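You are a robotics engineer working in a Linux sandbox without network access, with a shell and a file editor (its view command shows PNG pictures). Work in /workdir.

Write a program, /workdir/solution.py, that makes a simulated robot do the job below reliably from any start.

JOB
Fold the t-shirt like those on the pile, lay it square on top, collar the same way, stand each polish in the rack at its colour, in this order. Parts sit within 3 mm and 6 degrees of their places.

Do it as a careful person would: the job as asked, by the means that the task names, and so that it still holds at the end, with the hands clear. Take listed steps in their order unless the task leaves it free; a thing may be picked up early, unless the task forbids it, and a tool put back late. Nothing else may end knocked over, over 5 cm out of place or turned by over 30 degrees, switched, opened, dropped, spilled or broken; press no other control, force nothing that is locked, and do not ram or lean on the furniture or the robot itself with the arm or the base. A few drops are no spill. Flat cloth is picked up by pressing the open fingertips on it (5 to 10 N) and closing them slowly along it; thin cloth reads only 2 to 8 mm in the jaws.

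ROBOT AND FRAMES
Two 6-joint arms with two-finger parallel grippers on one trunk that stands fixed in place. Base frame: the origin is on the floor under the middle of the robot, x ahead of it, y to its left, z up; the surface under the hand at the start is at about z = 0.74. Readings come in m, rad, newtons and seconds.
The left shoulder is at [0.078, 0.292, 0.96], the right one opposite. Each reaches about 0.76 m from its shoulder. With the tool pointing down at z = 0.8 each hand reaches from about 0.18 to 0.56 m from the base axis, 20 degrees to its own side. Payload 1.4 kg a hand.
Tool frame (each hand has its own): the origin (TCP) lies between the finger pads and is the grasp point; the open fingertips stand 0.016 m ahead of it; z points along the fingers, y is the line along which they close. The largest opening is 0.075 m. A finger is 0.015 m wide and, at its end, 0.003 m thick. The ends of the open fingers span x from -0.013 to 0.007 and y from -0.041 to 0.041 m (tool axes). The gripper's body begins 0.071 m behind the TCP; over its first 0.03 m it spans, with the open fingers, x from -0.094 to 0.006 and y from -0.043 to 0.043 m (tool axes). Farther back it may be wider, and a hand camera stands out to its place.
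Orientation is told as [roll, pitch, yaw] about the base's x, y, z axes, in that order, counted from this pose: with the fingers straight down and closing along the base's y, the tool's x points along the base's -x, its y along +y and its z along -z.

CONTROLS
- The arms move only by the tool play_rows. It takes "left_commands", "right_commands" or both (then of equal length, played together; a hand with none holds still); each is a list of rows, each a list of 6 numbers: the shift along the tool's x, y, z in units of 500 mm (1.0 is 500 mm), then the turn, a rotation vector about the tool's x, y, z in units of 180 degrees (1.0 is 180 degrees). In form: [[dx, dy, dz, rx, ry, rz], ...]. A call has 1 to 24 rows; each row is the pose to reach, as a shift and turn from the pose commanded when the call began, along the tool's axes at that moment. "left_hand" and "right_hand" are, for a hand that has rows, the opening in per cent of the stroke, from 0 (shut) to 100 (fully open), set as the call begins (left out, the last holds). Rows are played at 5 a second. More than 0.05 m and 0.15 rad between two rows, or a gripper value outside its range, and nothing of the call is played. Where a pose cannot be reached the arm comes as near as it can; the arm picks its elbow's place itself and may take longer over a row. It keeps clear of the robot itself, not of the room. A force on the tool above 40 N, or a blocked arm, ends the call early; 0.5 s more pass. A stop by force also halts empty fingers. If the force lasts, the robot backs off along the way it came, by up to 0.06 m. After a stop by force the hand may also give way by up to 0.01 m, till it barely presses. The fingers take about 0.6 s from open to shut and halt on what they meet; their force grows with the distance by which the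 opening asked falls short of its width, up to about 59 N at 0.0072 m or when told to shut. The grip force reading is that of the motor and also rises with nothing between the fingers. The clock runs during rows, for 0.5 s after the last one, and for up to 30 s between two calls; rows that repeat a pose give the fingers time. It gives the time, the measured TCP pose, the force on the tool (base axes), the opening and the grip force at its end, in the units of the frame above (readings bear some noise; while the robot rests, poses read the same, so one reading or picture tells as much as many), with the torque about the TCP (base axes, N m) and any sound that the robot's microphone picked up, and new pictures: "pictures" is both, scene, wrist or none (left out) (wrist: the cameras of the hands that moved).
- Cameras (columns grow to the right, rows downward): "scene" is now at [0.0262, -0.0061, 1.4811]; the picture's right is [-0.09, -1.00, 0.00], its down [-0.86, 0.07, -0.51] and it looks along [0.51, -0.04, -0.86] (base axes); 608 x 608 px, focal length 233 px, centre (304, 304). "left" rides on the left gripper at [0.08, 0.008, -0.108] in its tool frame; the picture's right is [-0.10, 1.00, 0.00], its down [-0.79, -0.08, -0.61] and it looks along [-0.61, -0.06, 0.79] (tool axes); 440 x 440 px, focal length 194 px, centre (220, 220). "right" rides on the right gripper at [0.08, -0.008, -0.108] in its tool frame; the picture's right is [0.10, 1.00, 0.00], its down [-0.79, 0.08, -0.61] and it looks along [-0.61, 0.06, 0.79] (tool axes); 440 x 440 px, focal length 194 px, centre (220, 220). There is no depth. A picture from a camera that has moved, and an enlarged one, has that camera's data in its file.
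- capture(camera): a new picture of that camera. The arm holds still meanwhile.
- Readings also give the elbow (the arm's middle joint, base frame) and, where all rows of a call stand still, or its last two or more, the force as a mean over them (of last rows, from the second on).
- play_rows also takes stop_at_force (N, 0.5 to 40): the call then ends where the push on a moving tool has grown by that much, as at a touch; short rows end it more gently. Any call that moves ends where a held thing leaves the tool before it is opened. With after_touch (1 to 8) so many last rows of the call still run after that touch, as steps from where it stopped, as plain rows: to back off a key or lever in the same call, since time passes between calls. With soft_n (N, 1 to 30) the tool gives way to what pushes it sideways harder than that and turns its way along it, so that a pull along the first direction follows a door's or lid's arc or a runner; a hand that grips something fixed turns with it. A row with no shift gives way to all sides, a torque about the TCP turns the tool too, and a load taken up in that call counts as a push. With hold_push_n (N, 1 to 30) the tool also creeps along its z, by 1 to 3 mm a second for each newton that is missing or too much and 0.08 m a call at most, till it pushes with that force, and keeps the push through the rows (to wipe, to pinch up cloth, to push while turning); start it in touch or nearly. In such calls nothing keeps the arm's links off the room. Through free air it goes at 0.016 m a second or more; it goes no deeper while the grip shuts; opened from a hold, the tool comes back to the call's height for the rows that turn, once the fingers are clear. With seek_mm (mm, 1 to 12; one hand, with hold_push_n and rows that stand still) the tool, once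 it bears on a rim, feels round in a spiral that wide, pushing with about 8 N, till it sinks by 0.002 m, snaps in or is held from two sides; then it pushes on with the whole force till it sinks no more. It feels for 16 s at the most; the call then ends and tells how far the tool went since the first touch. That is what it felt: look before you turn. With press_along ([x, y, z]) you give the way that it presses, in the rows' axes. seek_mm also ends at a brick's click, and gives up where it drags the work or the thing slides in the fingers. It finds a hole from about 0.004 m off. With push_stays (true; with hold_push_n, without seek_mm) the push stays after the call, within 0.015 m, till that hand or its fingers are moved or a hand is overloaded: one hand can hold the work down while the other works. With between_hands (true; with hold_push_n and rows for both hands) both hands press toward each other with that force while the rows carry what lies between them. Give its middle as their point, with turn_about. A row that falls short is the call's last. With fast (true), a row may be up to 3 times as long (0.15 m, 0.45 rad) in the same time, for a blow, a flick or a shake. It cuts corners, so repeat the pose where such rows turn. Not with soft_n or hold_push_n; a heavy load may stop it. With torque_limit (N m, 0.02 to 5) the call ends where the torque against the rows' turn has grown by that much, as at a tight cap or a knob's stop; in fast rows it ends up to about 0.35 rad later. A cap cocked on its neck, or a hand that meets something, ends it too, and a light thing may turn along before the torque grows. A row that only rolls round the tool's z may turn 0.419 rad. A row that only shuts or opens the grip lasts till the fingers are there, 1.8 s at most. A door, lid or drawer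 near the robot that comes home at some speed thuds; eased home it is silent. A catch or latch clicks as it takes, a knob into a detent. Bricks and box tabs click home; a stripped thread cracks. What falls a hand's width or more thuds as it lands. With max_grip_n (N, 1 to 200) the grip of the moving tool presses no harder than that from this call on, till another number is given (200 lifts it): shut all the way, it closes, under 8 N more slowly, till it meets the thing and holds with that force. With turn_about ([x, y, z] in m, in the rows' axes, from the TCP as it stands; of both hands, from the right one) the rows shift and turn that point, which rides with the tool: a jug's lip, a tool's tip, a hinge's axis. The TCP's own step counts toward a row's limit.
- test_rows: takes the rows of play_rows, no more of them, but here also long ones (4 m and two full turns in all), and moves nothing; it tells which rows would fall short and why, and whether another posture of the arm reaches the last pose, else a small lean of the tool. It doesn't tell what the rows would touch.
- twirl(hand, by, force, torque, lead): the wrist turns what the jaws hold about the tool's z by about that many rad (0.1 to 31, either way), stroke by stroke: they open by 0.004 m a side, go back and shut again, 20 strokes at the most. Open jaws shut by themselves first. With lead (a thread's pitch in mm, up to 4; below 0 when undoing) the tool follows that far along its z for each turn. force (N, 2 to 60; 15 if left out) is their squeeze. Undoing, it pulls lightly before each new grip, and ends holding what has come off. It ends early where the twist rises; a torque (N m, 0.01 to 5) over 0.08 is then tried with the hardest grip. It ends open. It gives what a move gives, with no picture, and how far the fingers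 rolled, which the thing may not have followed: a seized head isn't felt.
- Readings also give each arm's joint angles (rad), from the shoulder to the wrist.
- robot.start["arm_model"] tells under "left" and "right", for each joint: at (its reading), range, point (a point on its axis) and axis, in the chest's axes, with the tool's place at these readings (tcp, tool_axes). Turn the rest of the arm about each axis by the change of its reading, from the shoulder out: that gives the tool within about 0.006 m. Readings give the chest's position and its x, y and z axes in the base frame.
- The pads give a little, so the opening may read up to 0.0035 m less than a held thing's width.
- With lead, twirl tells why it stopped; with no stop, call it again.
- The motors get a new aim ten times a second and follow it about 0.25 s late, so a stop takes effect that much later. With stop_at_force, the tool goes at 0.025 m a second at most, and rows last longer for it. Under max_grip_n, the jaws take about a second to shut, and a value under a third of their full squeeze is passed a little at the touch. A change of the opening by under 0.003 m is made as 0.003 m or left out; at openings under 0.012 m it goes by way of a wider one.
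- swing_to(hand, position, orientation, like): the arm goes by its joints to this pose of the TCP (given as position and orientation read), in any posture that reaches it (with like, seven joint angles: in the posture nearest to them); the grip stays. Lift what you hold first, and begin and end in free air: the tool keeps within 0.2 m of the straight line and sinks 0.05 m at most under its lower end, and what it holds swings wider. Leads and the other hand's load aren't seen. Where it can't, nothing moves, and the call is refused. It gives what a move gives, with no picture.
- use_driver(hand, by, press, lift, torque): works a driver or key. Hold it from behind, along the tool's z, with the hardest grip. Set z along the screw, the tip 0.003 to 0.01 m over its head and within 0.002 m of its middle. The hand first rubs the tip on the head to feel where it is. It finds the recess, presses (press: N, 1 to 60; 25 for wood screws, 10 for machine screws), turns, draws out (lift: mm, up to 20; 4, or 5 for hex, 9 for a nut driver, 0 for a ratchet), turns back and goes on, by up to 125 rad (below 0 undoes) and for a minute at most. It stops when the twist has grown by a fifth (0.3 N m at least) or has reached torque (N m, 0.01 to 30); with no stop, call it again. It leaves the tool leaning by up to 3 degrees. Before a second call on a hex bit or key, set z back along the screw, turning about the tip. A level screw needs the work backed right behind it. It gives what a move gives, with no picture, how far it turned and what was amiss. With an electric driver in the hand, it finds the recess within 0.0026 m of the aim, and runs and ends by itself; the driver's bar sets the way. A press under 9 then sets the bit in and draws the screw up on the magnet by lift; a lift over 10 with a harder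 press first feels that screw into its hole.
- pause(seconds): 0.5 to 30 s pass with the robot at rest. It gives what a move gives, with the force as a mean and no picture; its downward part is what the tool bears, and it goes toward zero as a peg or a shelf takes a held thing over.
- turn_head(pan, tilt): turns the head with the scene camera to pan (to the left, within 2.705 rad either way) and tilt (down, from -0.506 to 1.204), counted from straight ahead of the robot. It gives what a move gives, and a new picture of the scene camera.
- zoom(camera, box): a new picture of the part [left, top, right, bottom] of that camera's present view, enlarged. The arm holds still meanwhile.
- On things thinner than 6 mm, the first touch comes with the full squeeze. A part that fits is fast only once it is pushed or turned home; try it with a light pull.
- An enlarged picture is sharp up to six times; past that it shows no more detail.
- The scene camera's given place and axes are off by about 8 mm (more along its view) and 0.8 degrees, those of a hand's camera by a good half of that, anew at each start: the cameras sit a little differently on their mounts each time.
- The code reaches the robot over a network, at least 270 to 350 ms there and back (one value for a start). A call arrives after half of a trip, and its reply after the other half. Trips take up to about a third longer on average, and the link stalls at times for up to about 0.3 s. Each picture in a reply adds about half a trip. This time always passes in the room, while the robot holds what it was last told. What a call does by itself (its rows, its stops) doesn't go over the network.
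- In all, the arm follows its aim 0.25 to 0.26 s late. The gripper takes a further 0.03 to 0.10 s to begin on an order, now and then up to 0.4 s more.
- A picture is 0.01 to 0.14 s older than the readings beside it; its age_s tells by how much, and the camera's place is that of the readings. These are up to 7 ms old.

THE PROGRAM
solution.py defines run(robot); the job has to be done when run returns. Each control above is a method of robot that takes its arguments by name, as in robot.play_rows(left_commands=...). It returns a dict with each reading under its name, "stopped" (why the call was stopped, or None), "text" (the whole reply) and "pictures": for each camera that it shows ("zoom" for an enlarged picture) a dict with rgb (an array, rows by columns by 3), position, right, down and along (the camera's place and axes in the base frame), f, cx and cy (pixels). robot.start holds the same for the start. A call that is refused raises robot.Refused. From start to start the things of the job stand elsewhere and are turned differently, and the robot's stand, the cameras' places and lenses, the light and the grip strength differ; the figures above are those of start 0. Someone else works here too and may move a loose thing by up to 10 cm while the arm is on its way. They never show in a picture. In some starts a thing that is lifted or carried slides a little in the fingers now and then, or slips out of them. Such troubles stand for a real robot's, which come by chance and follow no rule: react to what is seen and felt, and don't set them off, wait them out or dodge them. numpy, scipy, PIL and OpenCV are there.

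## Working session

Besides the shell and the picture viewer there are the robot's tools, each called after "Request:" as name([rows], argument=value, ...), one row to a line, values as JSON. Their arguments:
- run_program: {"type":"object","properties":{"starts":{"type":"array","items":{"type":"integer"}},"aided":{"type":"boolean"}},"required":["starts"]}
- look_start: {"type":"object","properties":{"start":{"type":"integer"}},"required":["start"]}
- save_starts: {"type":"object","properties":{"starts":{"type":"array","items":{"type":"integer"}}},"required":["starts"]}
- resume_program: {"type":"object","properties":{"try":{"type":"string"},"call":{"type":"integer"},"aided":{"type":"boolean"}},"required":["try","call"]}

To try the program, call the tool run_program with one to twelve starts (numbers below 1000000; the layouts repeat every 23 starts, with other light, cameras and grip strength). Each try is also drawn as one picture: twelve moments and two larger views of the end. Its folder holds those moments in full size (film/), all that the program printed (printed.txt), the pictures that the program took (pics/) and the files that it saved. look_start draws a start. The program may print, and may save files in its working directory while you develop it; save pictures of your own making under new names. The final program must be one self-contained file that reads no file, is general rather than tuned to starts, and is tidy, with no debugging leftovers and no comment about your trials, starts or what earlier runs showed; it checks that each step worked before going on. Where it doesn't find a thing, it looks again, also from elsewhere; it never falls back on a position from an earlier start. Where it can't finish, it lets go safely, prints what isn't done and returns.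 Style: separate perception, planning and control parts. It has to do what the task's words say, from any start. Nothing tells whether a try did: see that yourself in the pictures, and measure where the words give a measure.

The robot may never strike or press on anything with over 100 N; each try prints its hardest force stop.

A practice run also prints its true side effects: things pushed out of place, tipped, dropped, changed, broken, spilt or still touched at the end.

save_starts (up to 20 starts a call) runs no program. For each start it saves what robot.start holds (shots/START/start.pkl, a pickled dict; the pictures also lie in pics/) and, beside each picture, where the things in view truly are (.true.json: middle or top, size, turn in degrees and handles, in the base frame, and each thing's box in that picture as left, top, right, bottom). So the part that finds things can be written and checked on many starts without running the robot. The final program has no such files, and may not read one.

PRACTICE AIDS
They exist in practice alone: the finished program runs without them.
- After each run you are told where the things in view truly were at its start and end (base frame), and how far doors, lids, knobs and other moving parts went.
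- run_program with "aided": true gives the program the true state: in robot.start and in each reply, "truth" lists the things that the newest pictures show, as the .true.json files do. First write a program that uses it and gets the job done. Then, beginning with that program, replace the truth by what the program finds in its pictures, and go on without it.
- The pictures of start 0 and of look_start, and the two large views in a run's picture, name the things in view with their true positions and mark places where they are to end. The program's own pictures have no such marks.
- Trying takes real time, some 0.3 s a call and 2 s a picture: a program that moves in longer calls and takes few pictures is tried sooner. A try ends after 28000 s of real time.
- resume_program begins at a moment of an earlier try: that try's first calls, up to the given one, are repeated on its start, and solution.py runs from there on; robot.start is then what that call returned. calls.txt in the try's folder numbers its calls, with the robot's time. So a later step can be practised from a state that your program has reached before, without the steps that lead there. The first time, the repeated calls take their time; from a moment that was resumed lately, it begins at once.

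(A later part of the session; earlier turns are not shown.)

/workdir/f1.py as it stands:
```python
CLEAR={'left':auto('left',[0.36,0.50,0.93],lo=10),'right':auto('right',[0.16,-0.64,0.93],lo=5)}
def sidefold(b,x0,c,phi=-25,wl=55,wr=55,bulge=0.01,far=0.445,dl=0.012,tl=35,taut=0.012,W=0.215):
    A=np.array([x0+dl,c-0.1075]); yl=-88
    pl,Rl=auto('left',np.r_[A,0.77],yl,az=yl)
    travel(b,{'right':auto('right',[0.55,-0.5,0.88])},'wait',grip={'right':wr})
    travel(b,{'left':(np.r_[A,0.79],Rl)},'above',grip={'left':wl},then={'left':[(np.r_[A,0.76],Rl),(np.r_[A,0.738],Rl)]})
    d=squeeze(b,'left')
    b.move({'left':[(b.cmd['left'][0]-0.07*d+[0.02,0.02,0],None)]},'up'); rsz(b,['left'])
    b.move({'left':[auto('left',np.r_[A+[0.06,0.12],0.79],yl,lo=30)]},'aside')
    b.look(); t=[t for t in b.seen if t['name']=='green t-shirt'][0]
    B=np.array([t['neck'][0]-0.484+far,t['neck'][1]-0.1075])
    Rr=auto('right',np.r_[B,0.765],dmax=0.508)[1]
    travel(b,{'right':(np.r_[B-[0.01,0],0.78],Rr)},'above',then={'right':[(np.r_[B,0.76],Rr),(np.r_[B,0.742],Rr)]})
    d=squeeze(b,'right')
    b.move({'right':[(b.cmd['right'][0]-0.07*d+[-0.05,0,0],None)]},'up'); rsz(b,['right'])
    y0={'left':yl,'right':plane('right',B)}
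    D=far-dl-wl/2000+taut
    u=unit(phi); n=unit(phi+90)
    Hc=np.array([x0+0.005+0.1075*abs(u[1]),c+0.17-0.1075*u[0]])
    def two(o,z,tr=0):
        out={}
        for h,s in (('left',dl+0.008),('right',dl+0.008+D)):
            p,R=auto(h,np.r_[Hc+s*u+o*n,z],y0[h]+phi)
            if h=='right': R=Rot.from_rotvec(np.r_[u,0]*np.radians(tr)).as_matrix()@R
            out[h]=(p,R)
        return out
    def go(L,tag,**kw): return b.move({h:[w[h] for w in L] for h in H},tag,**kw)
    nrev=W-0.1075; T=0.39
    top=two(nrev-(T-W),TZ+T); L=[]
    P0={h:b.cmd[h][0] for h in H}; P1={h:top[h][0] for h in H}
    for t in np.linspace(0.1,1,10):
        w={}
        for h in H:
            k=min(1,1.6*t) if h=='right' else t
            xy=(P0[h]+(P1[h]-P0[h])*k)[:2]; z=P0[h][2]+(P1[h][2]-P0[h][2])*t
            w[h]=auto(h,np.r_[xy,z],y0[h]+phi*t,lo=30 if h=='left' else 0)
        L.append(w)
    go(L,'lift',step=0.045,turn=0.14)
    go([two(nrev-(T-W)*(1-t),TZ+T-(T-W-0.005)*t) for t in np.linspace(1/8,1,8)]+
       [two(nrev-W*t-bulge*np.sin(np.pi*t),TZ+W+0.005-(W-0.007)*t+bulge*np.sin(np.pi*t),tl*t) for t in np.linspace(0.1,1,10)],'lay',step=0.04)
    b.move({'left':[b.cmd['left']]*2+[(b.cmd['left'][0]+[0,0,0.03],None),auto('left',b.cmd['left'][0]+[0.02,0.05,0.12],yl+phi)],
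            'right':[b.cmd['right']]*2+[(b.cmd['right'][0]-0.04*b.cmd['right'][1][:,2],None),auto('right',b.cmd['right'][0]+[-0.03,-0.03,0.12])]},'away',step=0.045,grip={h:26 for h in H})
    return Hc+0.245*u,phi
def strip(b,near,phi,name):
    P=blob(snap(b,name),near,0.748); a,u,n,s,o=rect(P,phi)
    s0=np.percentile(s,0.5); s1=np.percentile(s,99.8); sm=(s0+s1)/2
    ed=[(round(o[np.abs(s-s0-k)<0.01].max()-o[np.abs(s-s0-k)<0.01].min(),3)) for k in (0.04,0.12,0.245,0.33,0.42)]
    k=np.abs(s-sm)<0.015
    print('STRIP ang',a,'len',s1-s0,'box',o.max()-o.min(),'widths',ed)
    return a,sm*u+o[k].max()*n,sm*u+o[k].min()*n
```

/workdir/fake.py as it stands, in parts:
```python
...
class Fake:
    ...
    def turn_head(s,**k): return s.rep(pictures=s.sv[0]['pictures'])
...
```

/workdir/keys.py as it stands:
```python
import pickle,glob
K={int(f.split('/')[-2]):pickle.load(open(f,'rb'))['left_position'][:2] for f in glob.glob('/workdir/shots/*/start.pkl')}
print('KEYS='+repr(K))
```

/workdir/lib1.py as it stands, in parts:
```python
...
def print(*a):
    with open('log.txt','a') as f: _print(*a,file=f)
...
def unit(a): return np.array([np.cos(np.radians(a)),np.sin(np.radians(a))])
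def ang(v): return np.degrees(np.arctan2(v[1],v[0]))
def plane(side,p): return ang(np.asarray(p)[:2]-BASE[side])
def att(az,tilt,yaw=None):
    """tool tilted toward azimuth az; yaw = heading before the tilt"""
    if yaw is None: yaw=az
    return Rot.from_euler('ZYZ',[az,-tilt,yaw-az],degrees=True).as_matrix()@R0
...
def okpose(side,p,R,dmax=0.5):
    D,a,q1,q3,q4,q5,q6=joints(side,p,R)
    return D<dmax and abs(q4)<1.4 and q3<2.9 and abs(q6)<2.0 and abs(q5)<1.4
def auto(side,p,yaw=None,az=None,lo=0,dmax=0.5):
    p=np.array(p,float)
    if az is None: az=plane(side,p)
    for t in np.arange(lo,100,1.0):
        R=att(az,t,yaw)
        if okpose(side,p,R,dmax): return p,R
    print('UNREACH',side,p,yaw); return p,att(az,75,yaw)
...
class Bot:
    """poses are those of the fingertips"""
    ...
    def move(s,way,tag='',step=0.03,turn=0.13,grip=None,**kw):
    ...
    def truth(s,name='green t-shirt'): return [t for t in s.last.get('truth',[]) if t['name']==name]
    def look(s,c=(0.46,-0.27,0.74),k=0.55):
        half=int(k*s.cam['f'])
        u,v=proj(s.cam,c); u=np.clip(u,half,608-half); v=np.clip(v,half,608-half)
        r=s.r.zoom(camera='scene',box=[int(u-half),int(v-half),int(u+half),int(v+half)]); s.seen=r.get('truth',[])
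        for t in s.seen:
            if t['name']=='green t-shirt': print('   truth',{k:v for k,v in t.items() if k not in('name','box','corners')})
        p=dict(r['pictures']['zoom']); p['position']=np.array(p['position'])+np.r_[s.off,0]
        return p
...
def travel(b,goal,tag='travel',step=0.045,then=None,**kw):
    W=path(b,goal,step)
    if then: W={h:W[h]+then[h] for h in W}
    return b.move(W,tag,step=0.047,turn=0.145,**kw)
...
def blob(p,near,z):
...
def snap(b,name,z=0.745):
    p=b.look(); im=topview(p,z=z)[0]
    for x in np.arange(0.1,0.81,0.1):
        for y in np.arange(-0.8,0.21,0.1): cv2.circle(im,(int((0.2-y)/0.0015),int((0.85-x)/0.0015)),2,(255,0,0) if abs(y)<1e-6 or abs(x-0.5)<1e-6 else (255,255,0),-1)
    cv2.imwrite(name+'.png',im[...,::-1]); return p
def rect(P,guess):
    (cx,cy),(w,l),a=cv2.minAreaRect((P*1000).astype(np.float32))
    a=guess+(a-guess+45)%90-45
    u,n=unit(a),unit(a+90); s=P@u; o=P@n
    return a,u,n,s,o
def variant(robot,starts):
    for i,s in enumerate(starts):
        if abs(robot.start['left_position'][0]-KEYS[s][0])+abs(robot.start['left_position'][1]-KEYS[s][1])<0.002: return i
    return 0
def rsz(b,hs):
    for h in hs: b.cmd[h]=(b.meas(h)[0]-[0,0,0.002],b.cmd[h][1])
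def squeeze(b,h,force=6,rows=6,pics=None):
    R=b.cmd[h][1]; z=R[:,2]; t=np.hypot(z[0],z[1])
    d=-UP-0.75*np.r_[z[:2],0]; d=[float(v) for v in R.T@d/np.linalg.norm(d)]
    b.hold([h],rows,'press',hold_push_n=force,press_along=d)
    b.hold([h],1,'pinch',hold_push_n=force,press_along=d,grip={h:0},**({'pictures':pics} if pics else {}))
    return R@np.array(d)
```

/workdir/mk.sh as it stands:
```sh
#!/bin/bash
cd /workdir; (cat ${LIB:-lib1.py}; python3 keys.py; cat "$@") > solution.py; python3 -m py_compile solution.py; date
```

View /workdir/m0.png

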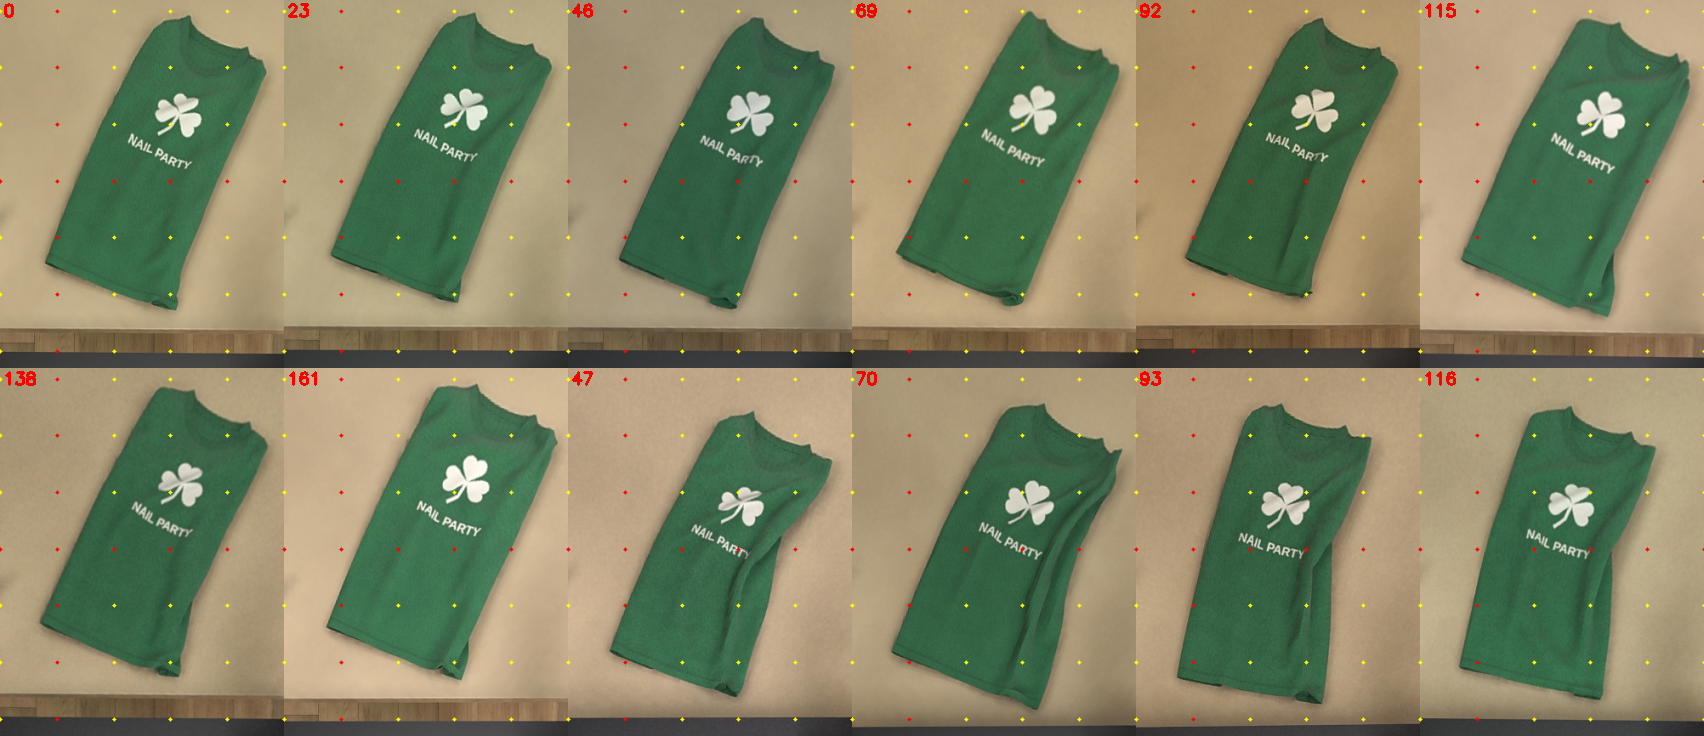

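View /workdir/m1.png

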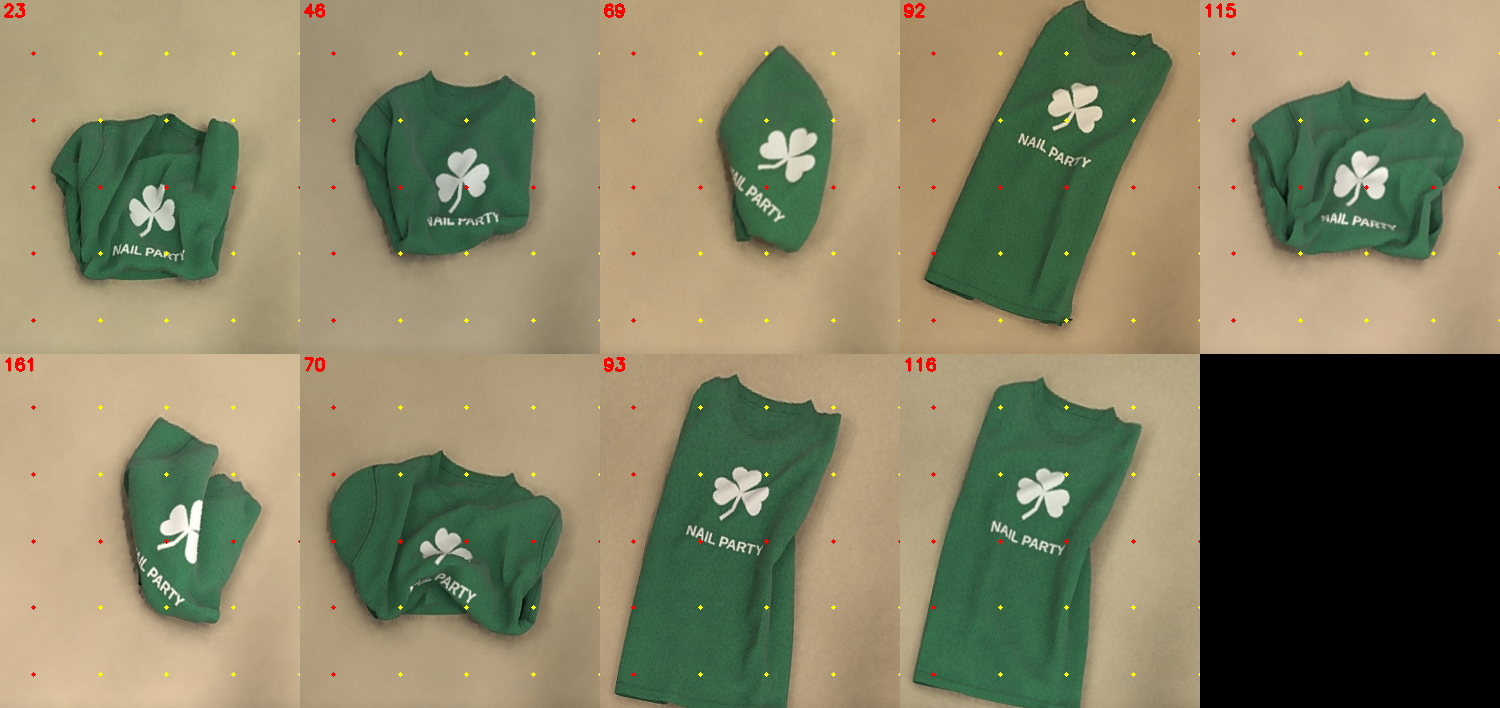

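View /workdir/m.png

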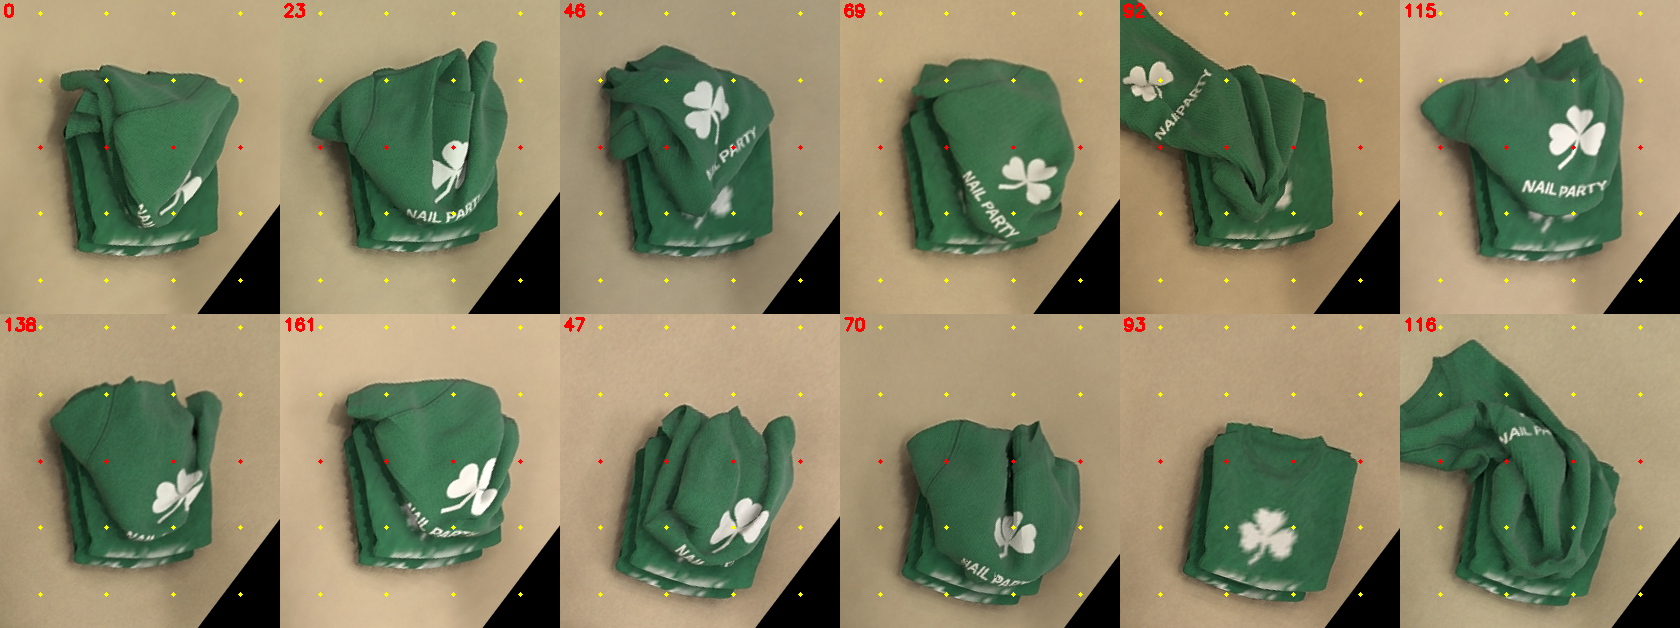

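```bash
cd /workdir; python3 - <<'E'
s=open('f1.py').read()
s=s.replace("taut=0.012,W=0.215):","taut=0.012,Wl=0.203,Wr=0.224):")
s=s.replace("yl=-88\n","yl=-88 if x0>0.24 else -108\n")
a=s.index("    def two(o,z,tr=0):"); b=s.index("    P0={h:b.cmd")
s=s[:a]+'''    Ws={'left':Wl,'right':Wr}; T=0.39
    def two(t):
        """t: -1 top, 0 reversal, 1 end"""
        out={}
        for h,s in (('left',dl+0.008),('right',dl+0.008+D)):
            W=Ws[h]; e=bulge*np.sin(np.pi*max(t,0))
            o,z=(W/2+(T-W)*t,W+0.005-(T-W-0.005)*t) if t<0 else (W/2-W*t-e,W+0.005-(W-0.007)*t+e)
            p,R=auto(h,np.r_[Hc+s*u+o*n,TZ+z],y0[h]+phi)
            if h=='right': R=Rot.from_rotvec(np.r_[u,0]*np.radians(tl*max(t,0))).as_matrix()@R
            out[h]=(p,R)
        return out
    def go(L,tag,**kw): return b.move({h:[w[h] for w in L] for h in H},tag,**kw)
    top=two(-1); L=[]
'''+s[b:]
a=s.index("    go([two(nrev-(T-W)*(1-t)"); b=s.index("    b.move({'left':[b.cmd['left']]*2")
s=s[:a]+"    go([two(t) for t in np.r_[np.linspace(-7/8,0,8),np.linspace(0.1,1,10)]],'lay',step=0.04)\n"+s[b:]
s=s.replace("y0={'left':yl,","y0={'left':yl,").replace("[round","[round").replace("(round(o[np.abs(s-s0-k)<0.01].max()-o[np.abs(s-s0-k)<0.01].min(),3))","float(round(o[np.abs(s-s0-k)<0.01].max()-o[np.abs(s-s0-k)<0.01].min(),3))")
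open('f1.py','w').write(s)
E
cat > f3.py <<'E'
def slide(b,P,d,heading,deep=0.012):
    h='right'; R=auto(h,np.r_[P,0.80],heading)[1]
    travel(b,{h:(np.r_[P,0.80],R)},'above',grip={h:75},then={h:[(np.r_[P,0.765],R),(np.r_[P,0.745-deep],R)]})
    b.move({h:[(np.r_[P+d,0.745-deep],R)]},'slide',step=0.02)
    b.move({h:[(np.r_[P+d+[0.02,0],0.83],R)]},'off',step=0.03)
def halffold(b,a,EL,ER,w,inset,psi,F,force,tleft=18):
    u,n=unit(a),unit(a+90); A={'left':EL-inset*n,'right':ER+inset*n}
    Rs={'left':None,'right':att(a+90,22,max(a-90,plane('right',A['right'])-118))}
    for az in np.arange(a-90,a-40,5):
        p,R=auto('left',np.r_[A['left'],0.765],az,az=az,lo=tleft,dmax=0.508); t=np.degrees(np.arccos(-R[2,2]))
        if t<=42: break
    Rs['left']=R; yaw={'left':az,'right':max(a-90,plane('right',A['right'])-118)}; print('left az,tilt',az-a,t,'right',yaw['right']-a)
    travel(b,{h:(np.r_[A[h],0.79],Rs[h]) for h in H},'above',grip={h:w for h in H},then={h:[(np.r_[A[h],0.765],Rs[h]),(np.r_[A[h],0.742],Rs[h])] for h in H})
    d={h:squeeze(b,h,force=force,pics='wrist') for h in H}
    b.move({h:[(b.cmd[h][0]-0.06*d[h]+np.r_[-0.01*u,0],None)] for h in H},'up'); rsz(b,H)
    D=np.linalg.norm(A['left']-A['right'])+0.004
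    M0=(A['left']+A['right'])/2; v=unit(psi); T=0.262
    def two(M,z,ps,tl=0):
        out={}
        for h,s in (('left',1),('right',-1)):
            p=np.r_[M+s*D/2*unit(ps+90),z]; R=att(ps-s*90,20,yaw[h]+ps-a)
            R=Rot.from_rotvec(np.r_[unit(ps-90),0]*np.radians(tl)).as_matrix()@R
            for e in np.arange(0,90,2.):
                Q=Rot.from_rotvec(np.r_[unit(plane(h,p)-90),0]*np.radians(e)).as_matrix()@R
                if okpose(h,p,Q): break
            else: print('UNREACH',h,p); Q=auto(h,p,yaw[h]+ps-a)[1]
            out[h]=(p,Q)
        return out
    def go(L,tag,**kw): return b.move({h:[w[h] for w in L] for h in H},tag,**kw)
    M1=F+0.23*v
    go([two(M0+(M1-M0)*t**3,0.80+(TZ+T-0.80)*min(1,1.4*t),a+(psi-a)*t**3) for t in np.linspace(0.1,1,10)],'lift',step=0.04,pictures='scene')
    go([two(M1+(F-M1)*t-0.015*np.sin(np.pi*t)*v,TZ+T-(T-0.018)*t,psi,30*t) for t in np.linspace(0.1,1,10)],'lay',step=0.04)
    h='left'
    b.move({h:[b.cmd[h]]*2+[(b.cmd[h][0]-0.035*b.cmd[h][1][:,2]+[0,0,0.01],None),auto(h,b.cmd[h][0]+[-0.03,0.03,0.1],yaw[h]+psi-a)]},'away',step=0.045,grip={h:30})
    return yaw['right']-a
def drag(b,psi,roll,pile,z,delta,inset):
    h='right'; pc=np.array(pile['centre'][:2]); ps=pile['yaw']+90
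    C=pc-0.105*unit(ps)-(0.1075-inset)*unit(ps+90); S=b.cmd[h][0][:2]
    if delta is None: pts=[S,(S+C)/2,C]
    else: pts=[S,C+0.29*unit(ps+41-delta),C]
    P=np.vstack([np.linspace(pts[0],pts[1],30,endpoint=False),np.linspace(pts[1],pts[2],30)])
    Q=ndi.gaussian_filter1d(np.vstack([2*P[0]-P[:0:-1],P,2*P[-1]-P[-2::-1]]),4,axis=0)[59:119]
    th=psi-139; W=[]
    for i in range(1,60):
        d=Q[i]-Q[i-1]; th+=np.degrees(np.linalg.norm(d)/0.2*np.sin(np.radians(ang(d)-th)))
        if i%3==2:
            p=np.r_[Q[i],0.76+(z-0.76)*min(1,i/12)-(z-0.793)*max(0,(i-47)/12)]; R=att(th+180,35,th+139+roll)
            for e in np.arange(0,70,2.):
                R2=Rot.from_rotvec(np.r_[unit(plane(h,p)-90),0]*np.radians(e)).as_matrix()@R
                if okpose(h,p,R2): break
            else: print('UNREACH',p)
            W.append((p,R2))
    print('model yaw err',th+139-ps)
    b.move({h:W[:11]},'drag1',step=0.03); snap(b,'c_mid',0.77)
    b.move({h:W[11:]},'drag2',step=0.03)
    p,R=b.cmd[h]
    b.move({h:[(p,R)]*2+[(p-0.04*R[:,2],R),(p-0.04*R[:,2]+[0,0,0.06],R)]},'away',grip={h:30},step=0.03)
def run(robot):
    S=[0,23,46,69,92,115,138,161,47,70,93,116]
    V=variant(robot,S); print('V',V)
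    b=Bot(robot)
    t=b.truth()[0]; c=t['centre'][1]; x0=t['own_corners'][0][0]
    b.last=robot.turn_head(pan=-0.3,tilt=1.0); b.cam=b.last['pictures']['scene']
    travel(b,CLEAR,'clear')
    P=blob(b.look(),[0.5,c],0.743); b.off=np.array([x0+0.262,c])-P.mean(0); print('off',b.off,P.min(0),P.max(0))
    pile=max([t for t in b.seen if 'folded' in t['name']],key=lambda t:t['centre'][2])
    #      pre  w  inset force psi  z   delta
    K=[(1,50,0.02,6,40,0.80,15),(1,65,0.02,6,40,0.80,None),(1,75,0.025,6,40,0.82,15),(1,65,0.03,9,40,0.82,None),
       (1,50,0.03,9,20,0.80,None),(1,65,0.015,9,40,0.85,15),(0,65,0.02,6,40,0.80,15),(0,50,0.025,9,20,0.82,None),
       (1,65,0.02,6,40,0.80,15),(0,65,0.02,9,40,0.82,15),(0,75,0.03,6,40,0.80,None),(1,50,0.02,9,40,0.82,None)][V]
    print('{',K); pre,w,inset,force,psi,z,delta=K
    M,phi=sidefold(b,x0,c,phi=-20,wl=50,dl=0.010,bulge=0.005)
    travel(b,CLEAR,'clear')
    a,EL,ER=strip(b,M,phi,'a_strip')
    if pre:
        M=(EL+ER)/2; d=np.array([0.43-EL[0],0.02]); P=M-0.09*unit(a)
        slide(b,P,d,a); travel(b,{'right':CLEAR['right']},'clear')
        Pm=blob(snap(b,'a_slid'),M,0.748); a,u,n,s,o=rect(Pm[Pm[:,0]>0.3],a); sm=np.percentile(s,99.8)-0.24; k=np.abs(s-sm)<0.015
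        EL,ER=sm*u+o[k].max()*n,sm*u+o[k].min()*n; print('STRIP2',a,EL,ER)
        if hasattr(robot,'sv'): EL,ER,a=M+d+0.1075*unit(70),M+d-0.1075*unit(70),-20
    roll=halffold(b,a,EL,ER,w,inset,psi,np.array([0.45,-0.22]) if psi>30 else np.array([0.42,-0.2]),force)
    travel(b,{'left':CLEAR['left']},'clear'); snap(b,'b_packet',0.752)
    drag(b,psi,roll,pile,z,delta,inset)
    travel(b,{'right':CLEAR['right']},'clear')
    snap(b,'c_end',0.79); b.look(pile['centre'],0.22)
E
./mk.sh f1.py f3.py; python3 fake.py 0 92 138 47 70 
```

```text
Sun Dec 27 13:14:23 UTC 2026
start 0
  t 17.8 left 1 (array([ 0.295, -0.25 ,  0.804]), array([ 0.51, -1.14,  1.31,  0.39,  1.  , -0.18, -0.36]), np.float64(0.878))
  t 92.0 right 2 (array([ 0.355, -0.677,  0.888]), array([ 0.52, -1.13,  1.28,  0.24,  1.66,  0.61, -0.03]), np.float64(0.994))
  time 96 []
start 92
  t 18.0 left 1 (array([ 0.295, -0.25 ,  0.804]), array([ 0.51, -1.14,  1.31,  0.39,  1.  , -0.18, -0.36]), np.float64(0.878))
  t 89.8 right 3 (array([ 0.358, -0.667,  0.89 ]), array([ 0.52, -1.04,  1.24,  0.24,  1.69,  0.49,  0.37]), np.float64(0.988))
  t 92.1 right 1 (array([ 0.324, -0.667,  0.895]), array([ 0.51, -1.08,  1.01,  0.63,  1.51,  0.41,  0.31]), np.float64(1.0))
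  time 94 []
start 138
  t 0 left 1 (array([0.306, 0.266, 1.01 ]), array([ 0.41, -0.12,  0.1 ,  1.54,  1.51,  0.01,  0.15]), np.float64(1.135))
  t 18.0 left 1 (array([ 0.295, -0.25 ,  0.804]), array([ 0.51, -1.14,  1.31,  0.39,  1.  , -0.18, -0.36]), np.float64(0.878))
  t 55.1 left 1 (array([ 0.563, -0.095,  0.798]), array([ 0.52, -0.57,  1.44,  0.24,  0.89, -0.46, -0.6 ]), np.float64(0.839))
  t 79.0 right 1 (array([ 0.355, -0.677,  0.888]), array([ 0.52, -1.14,  1.29,  0.24,  1.66,  0.61, -0.15]), np.float64(0.999))
  time 83 ['UNREACH left [ 0.5659 -0.0726  0.765 ] -110\n', 'UNREACH left [ 0.5659 -0.0726  0.765 ] -105\n']
start 47
  t 92.2 right 1 (array([ 0.286, -0.647,  0.888]), array([ 0.49, -1.25,  1.01,  0.83,  1.54,  0.57, -0.17]), np.float64(1.015))
  time 97 []
start 70
  t 79.8 right 1 (array([ 0.286, -0.647,  0.888]), array([ 0.49, -1.26,  1.  ,  0.86,  1.53,  0.57, -0.27]), np.float64(1.019))
  time 84 ['UNREACH left [ 0.5159 -0.0726  0.765 ] -110\n']
```

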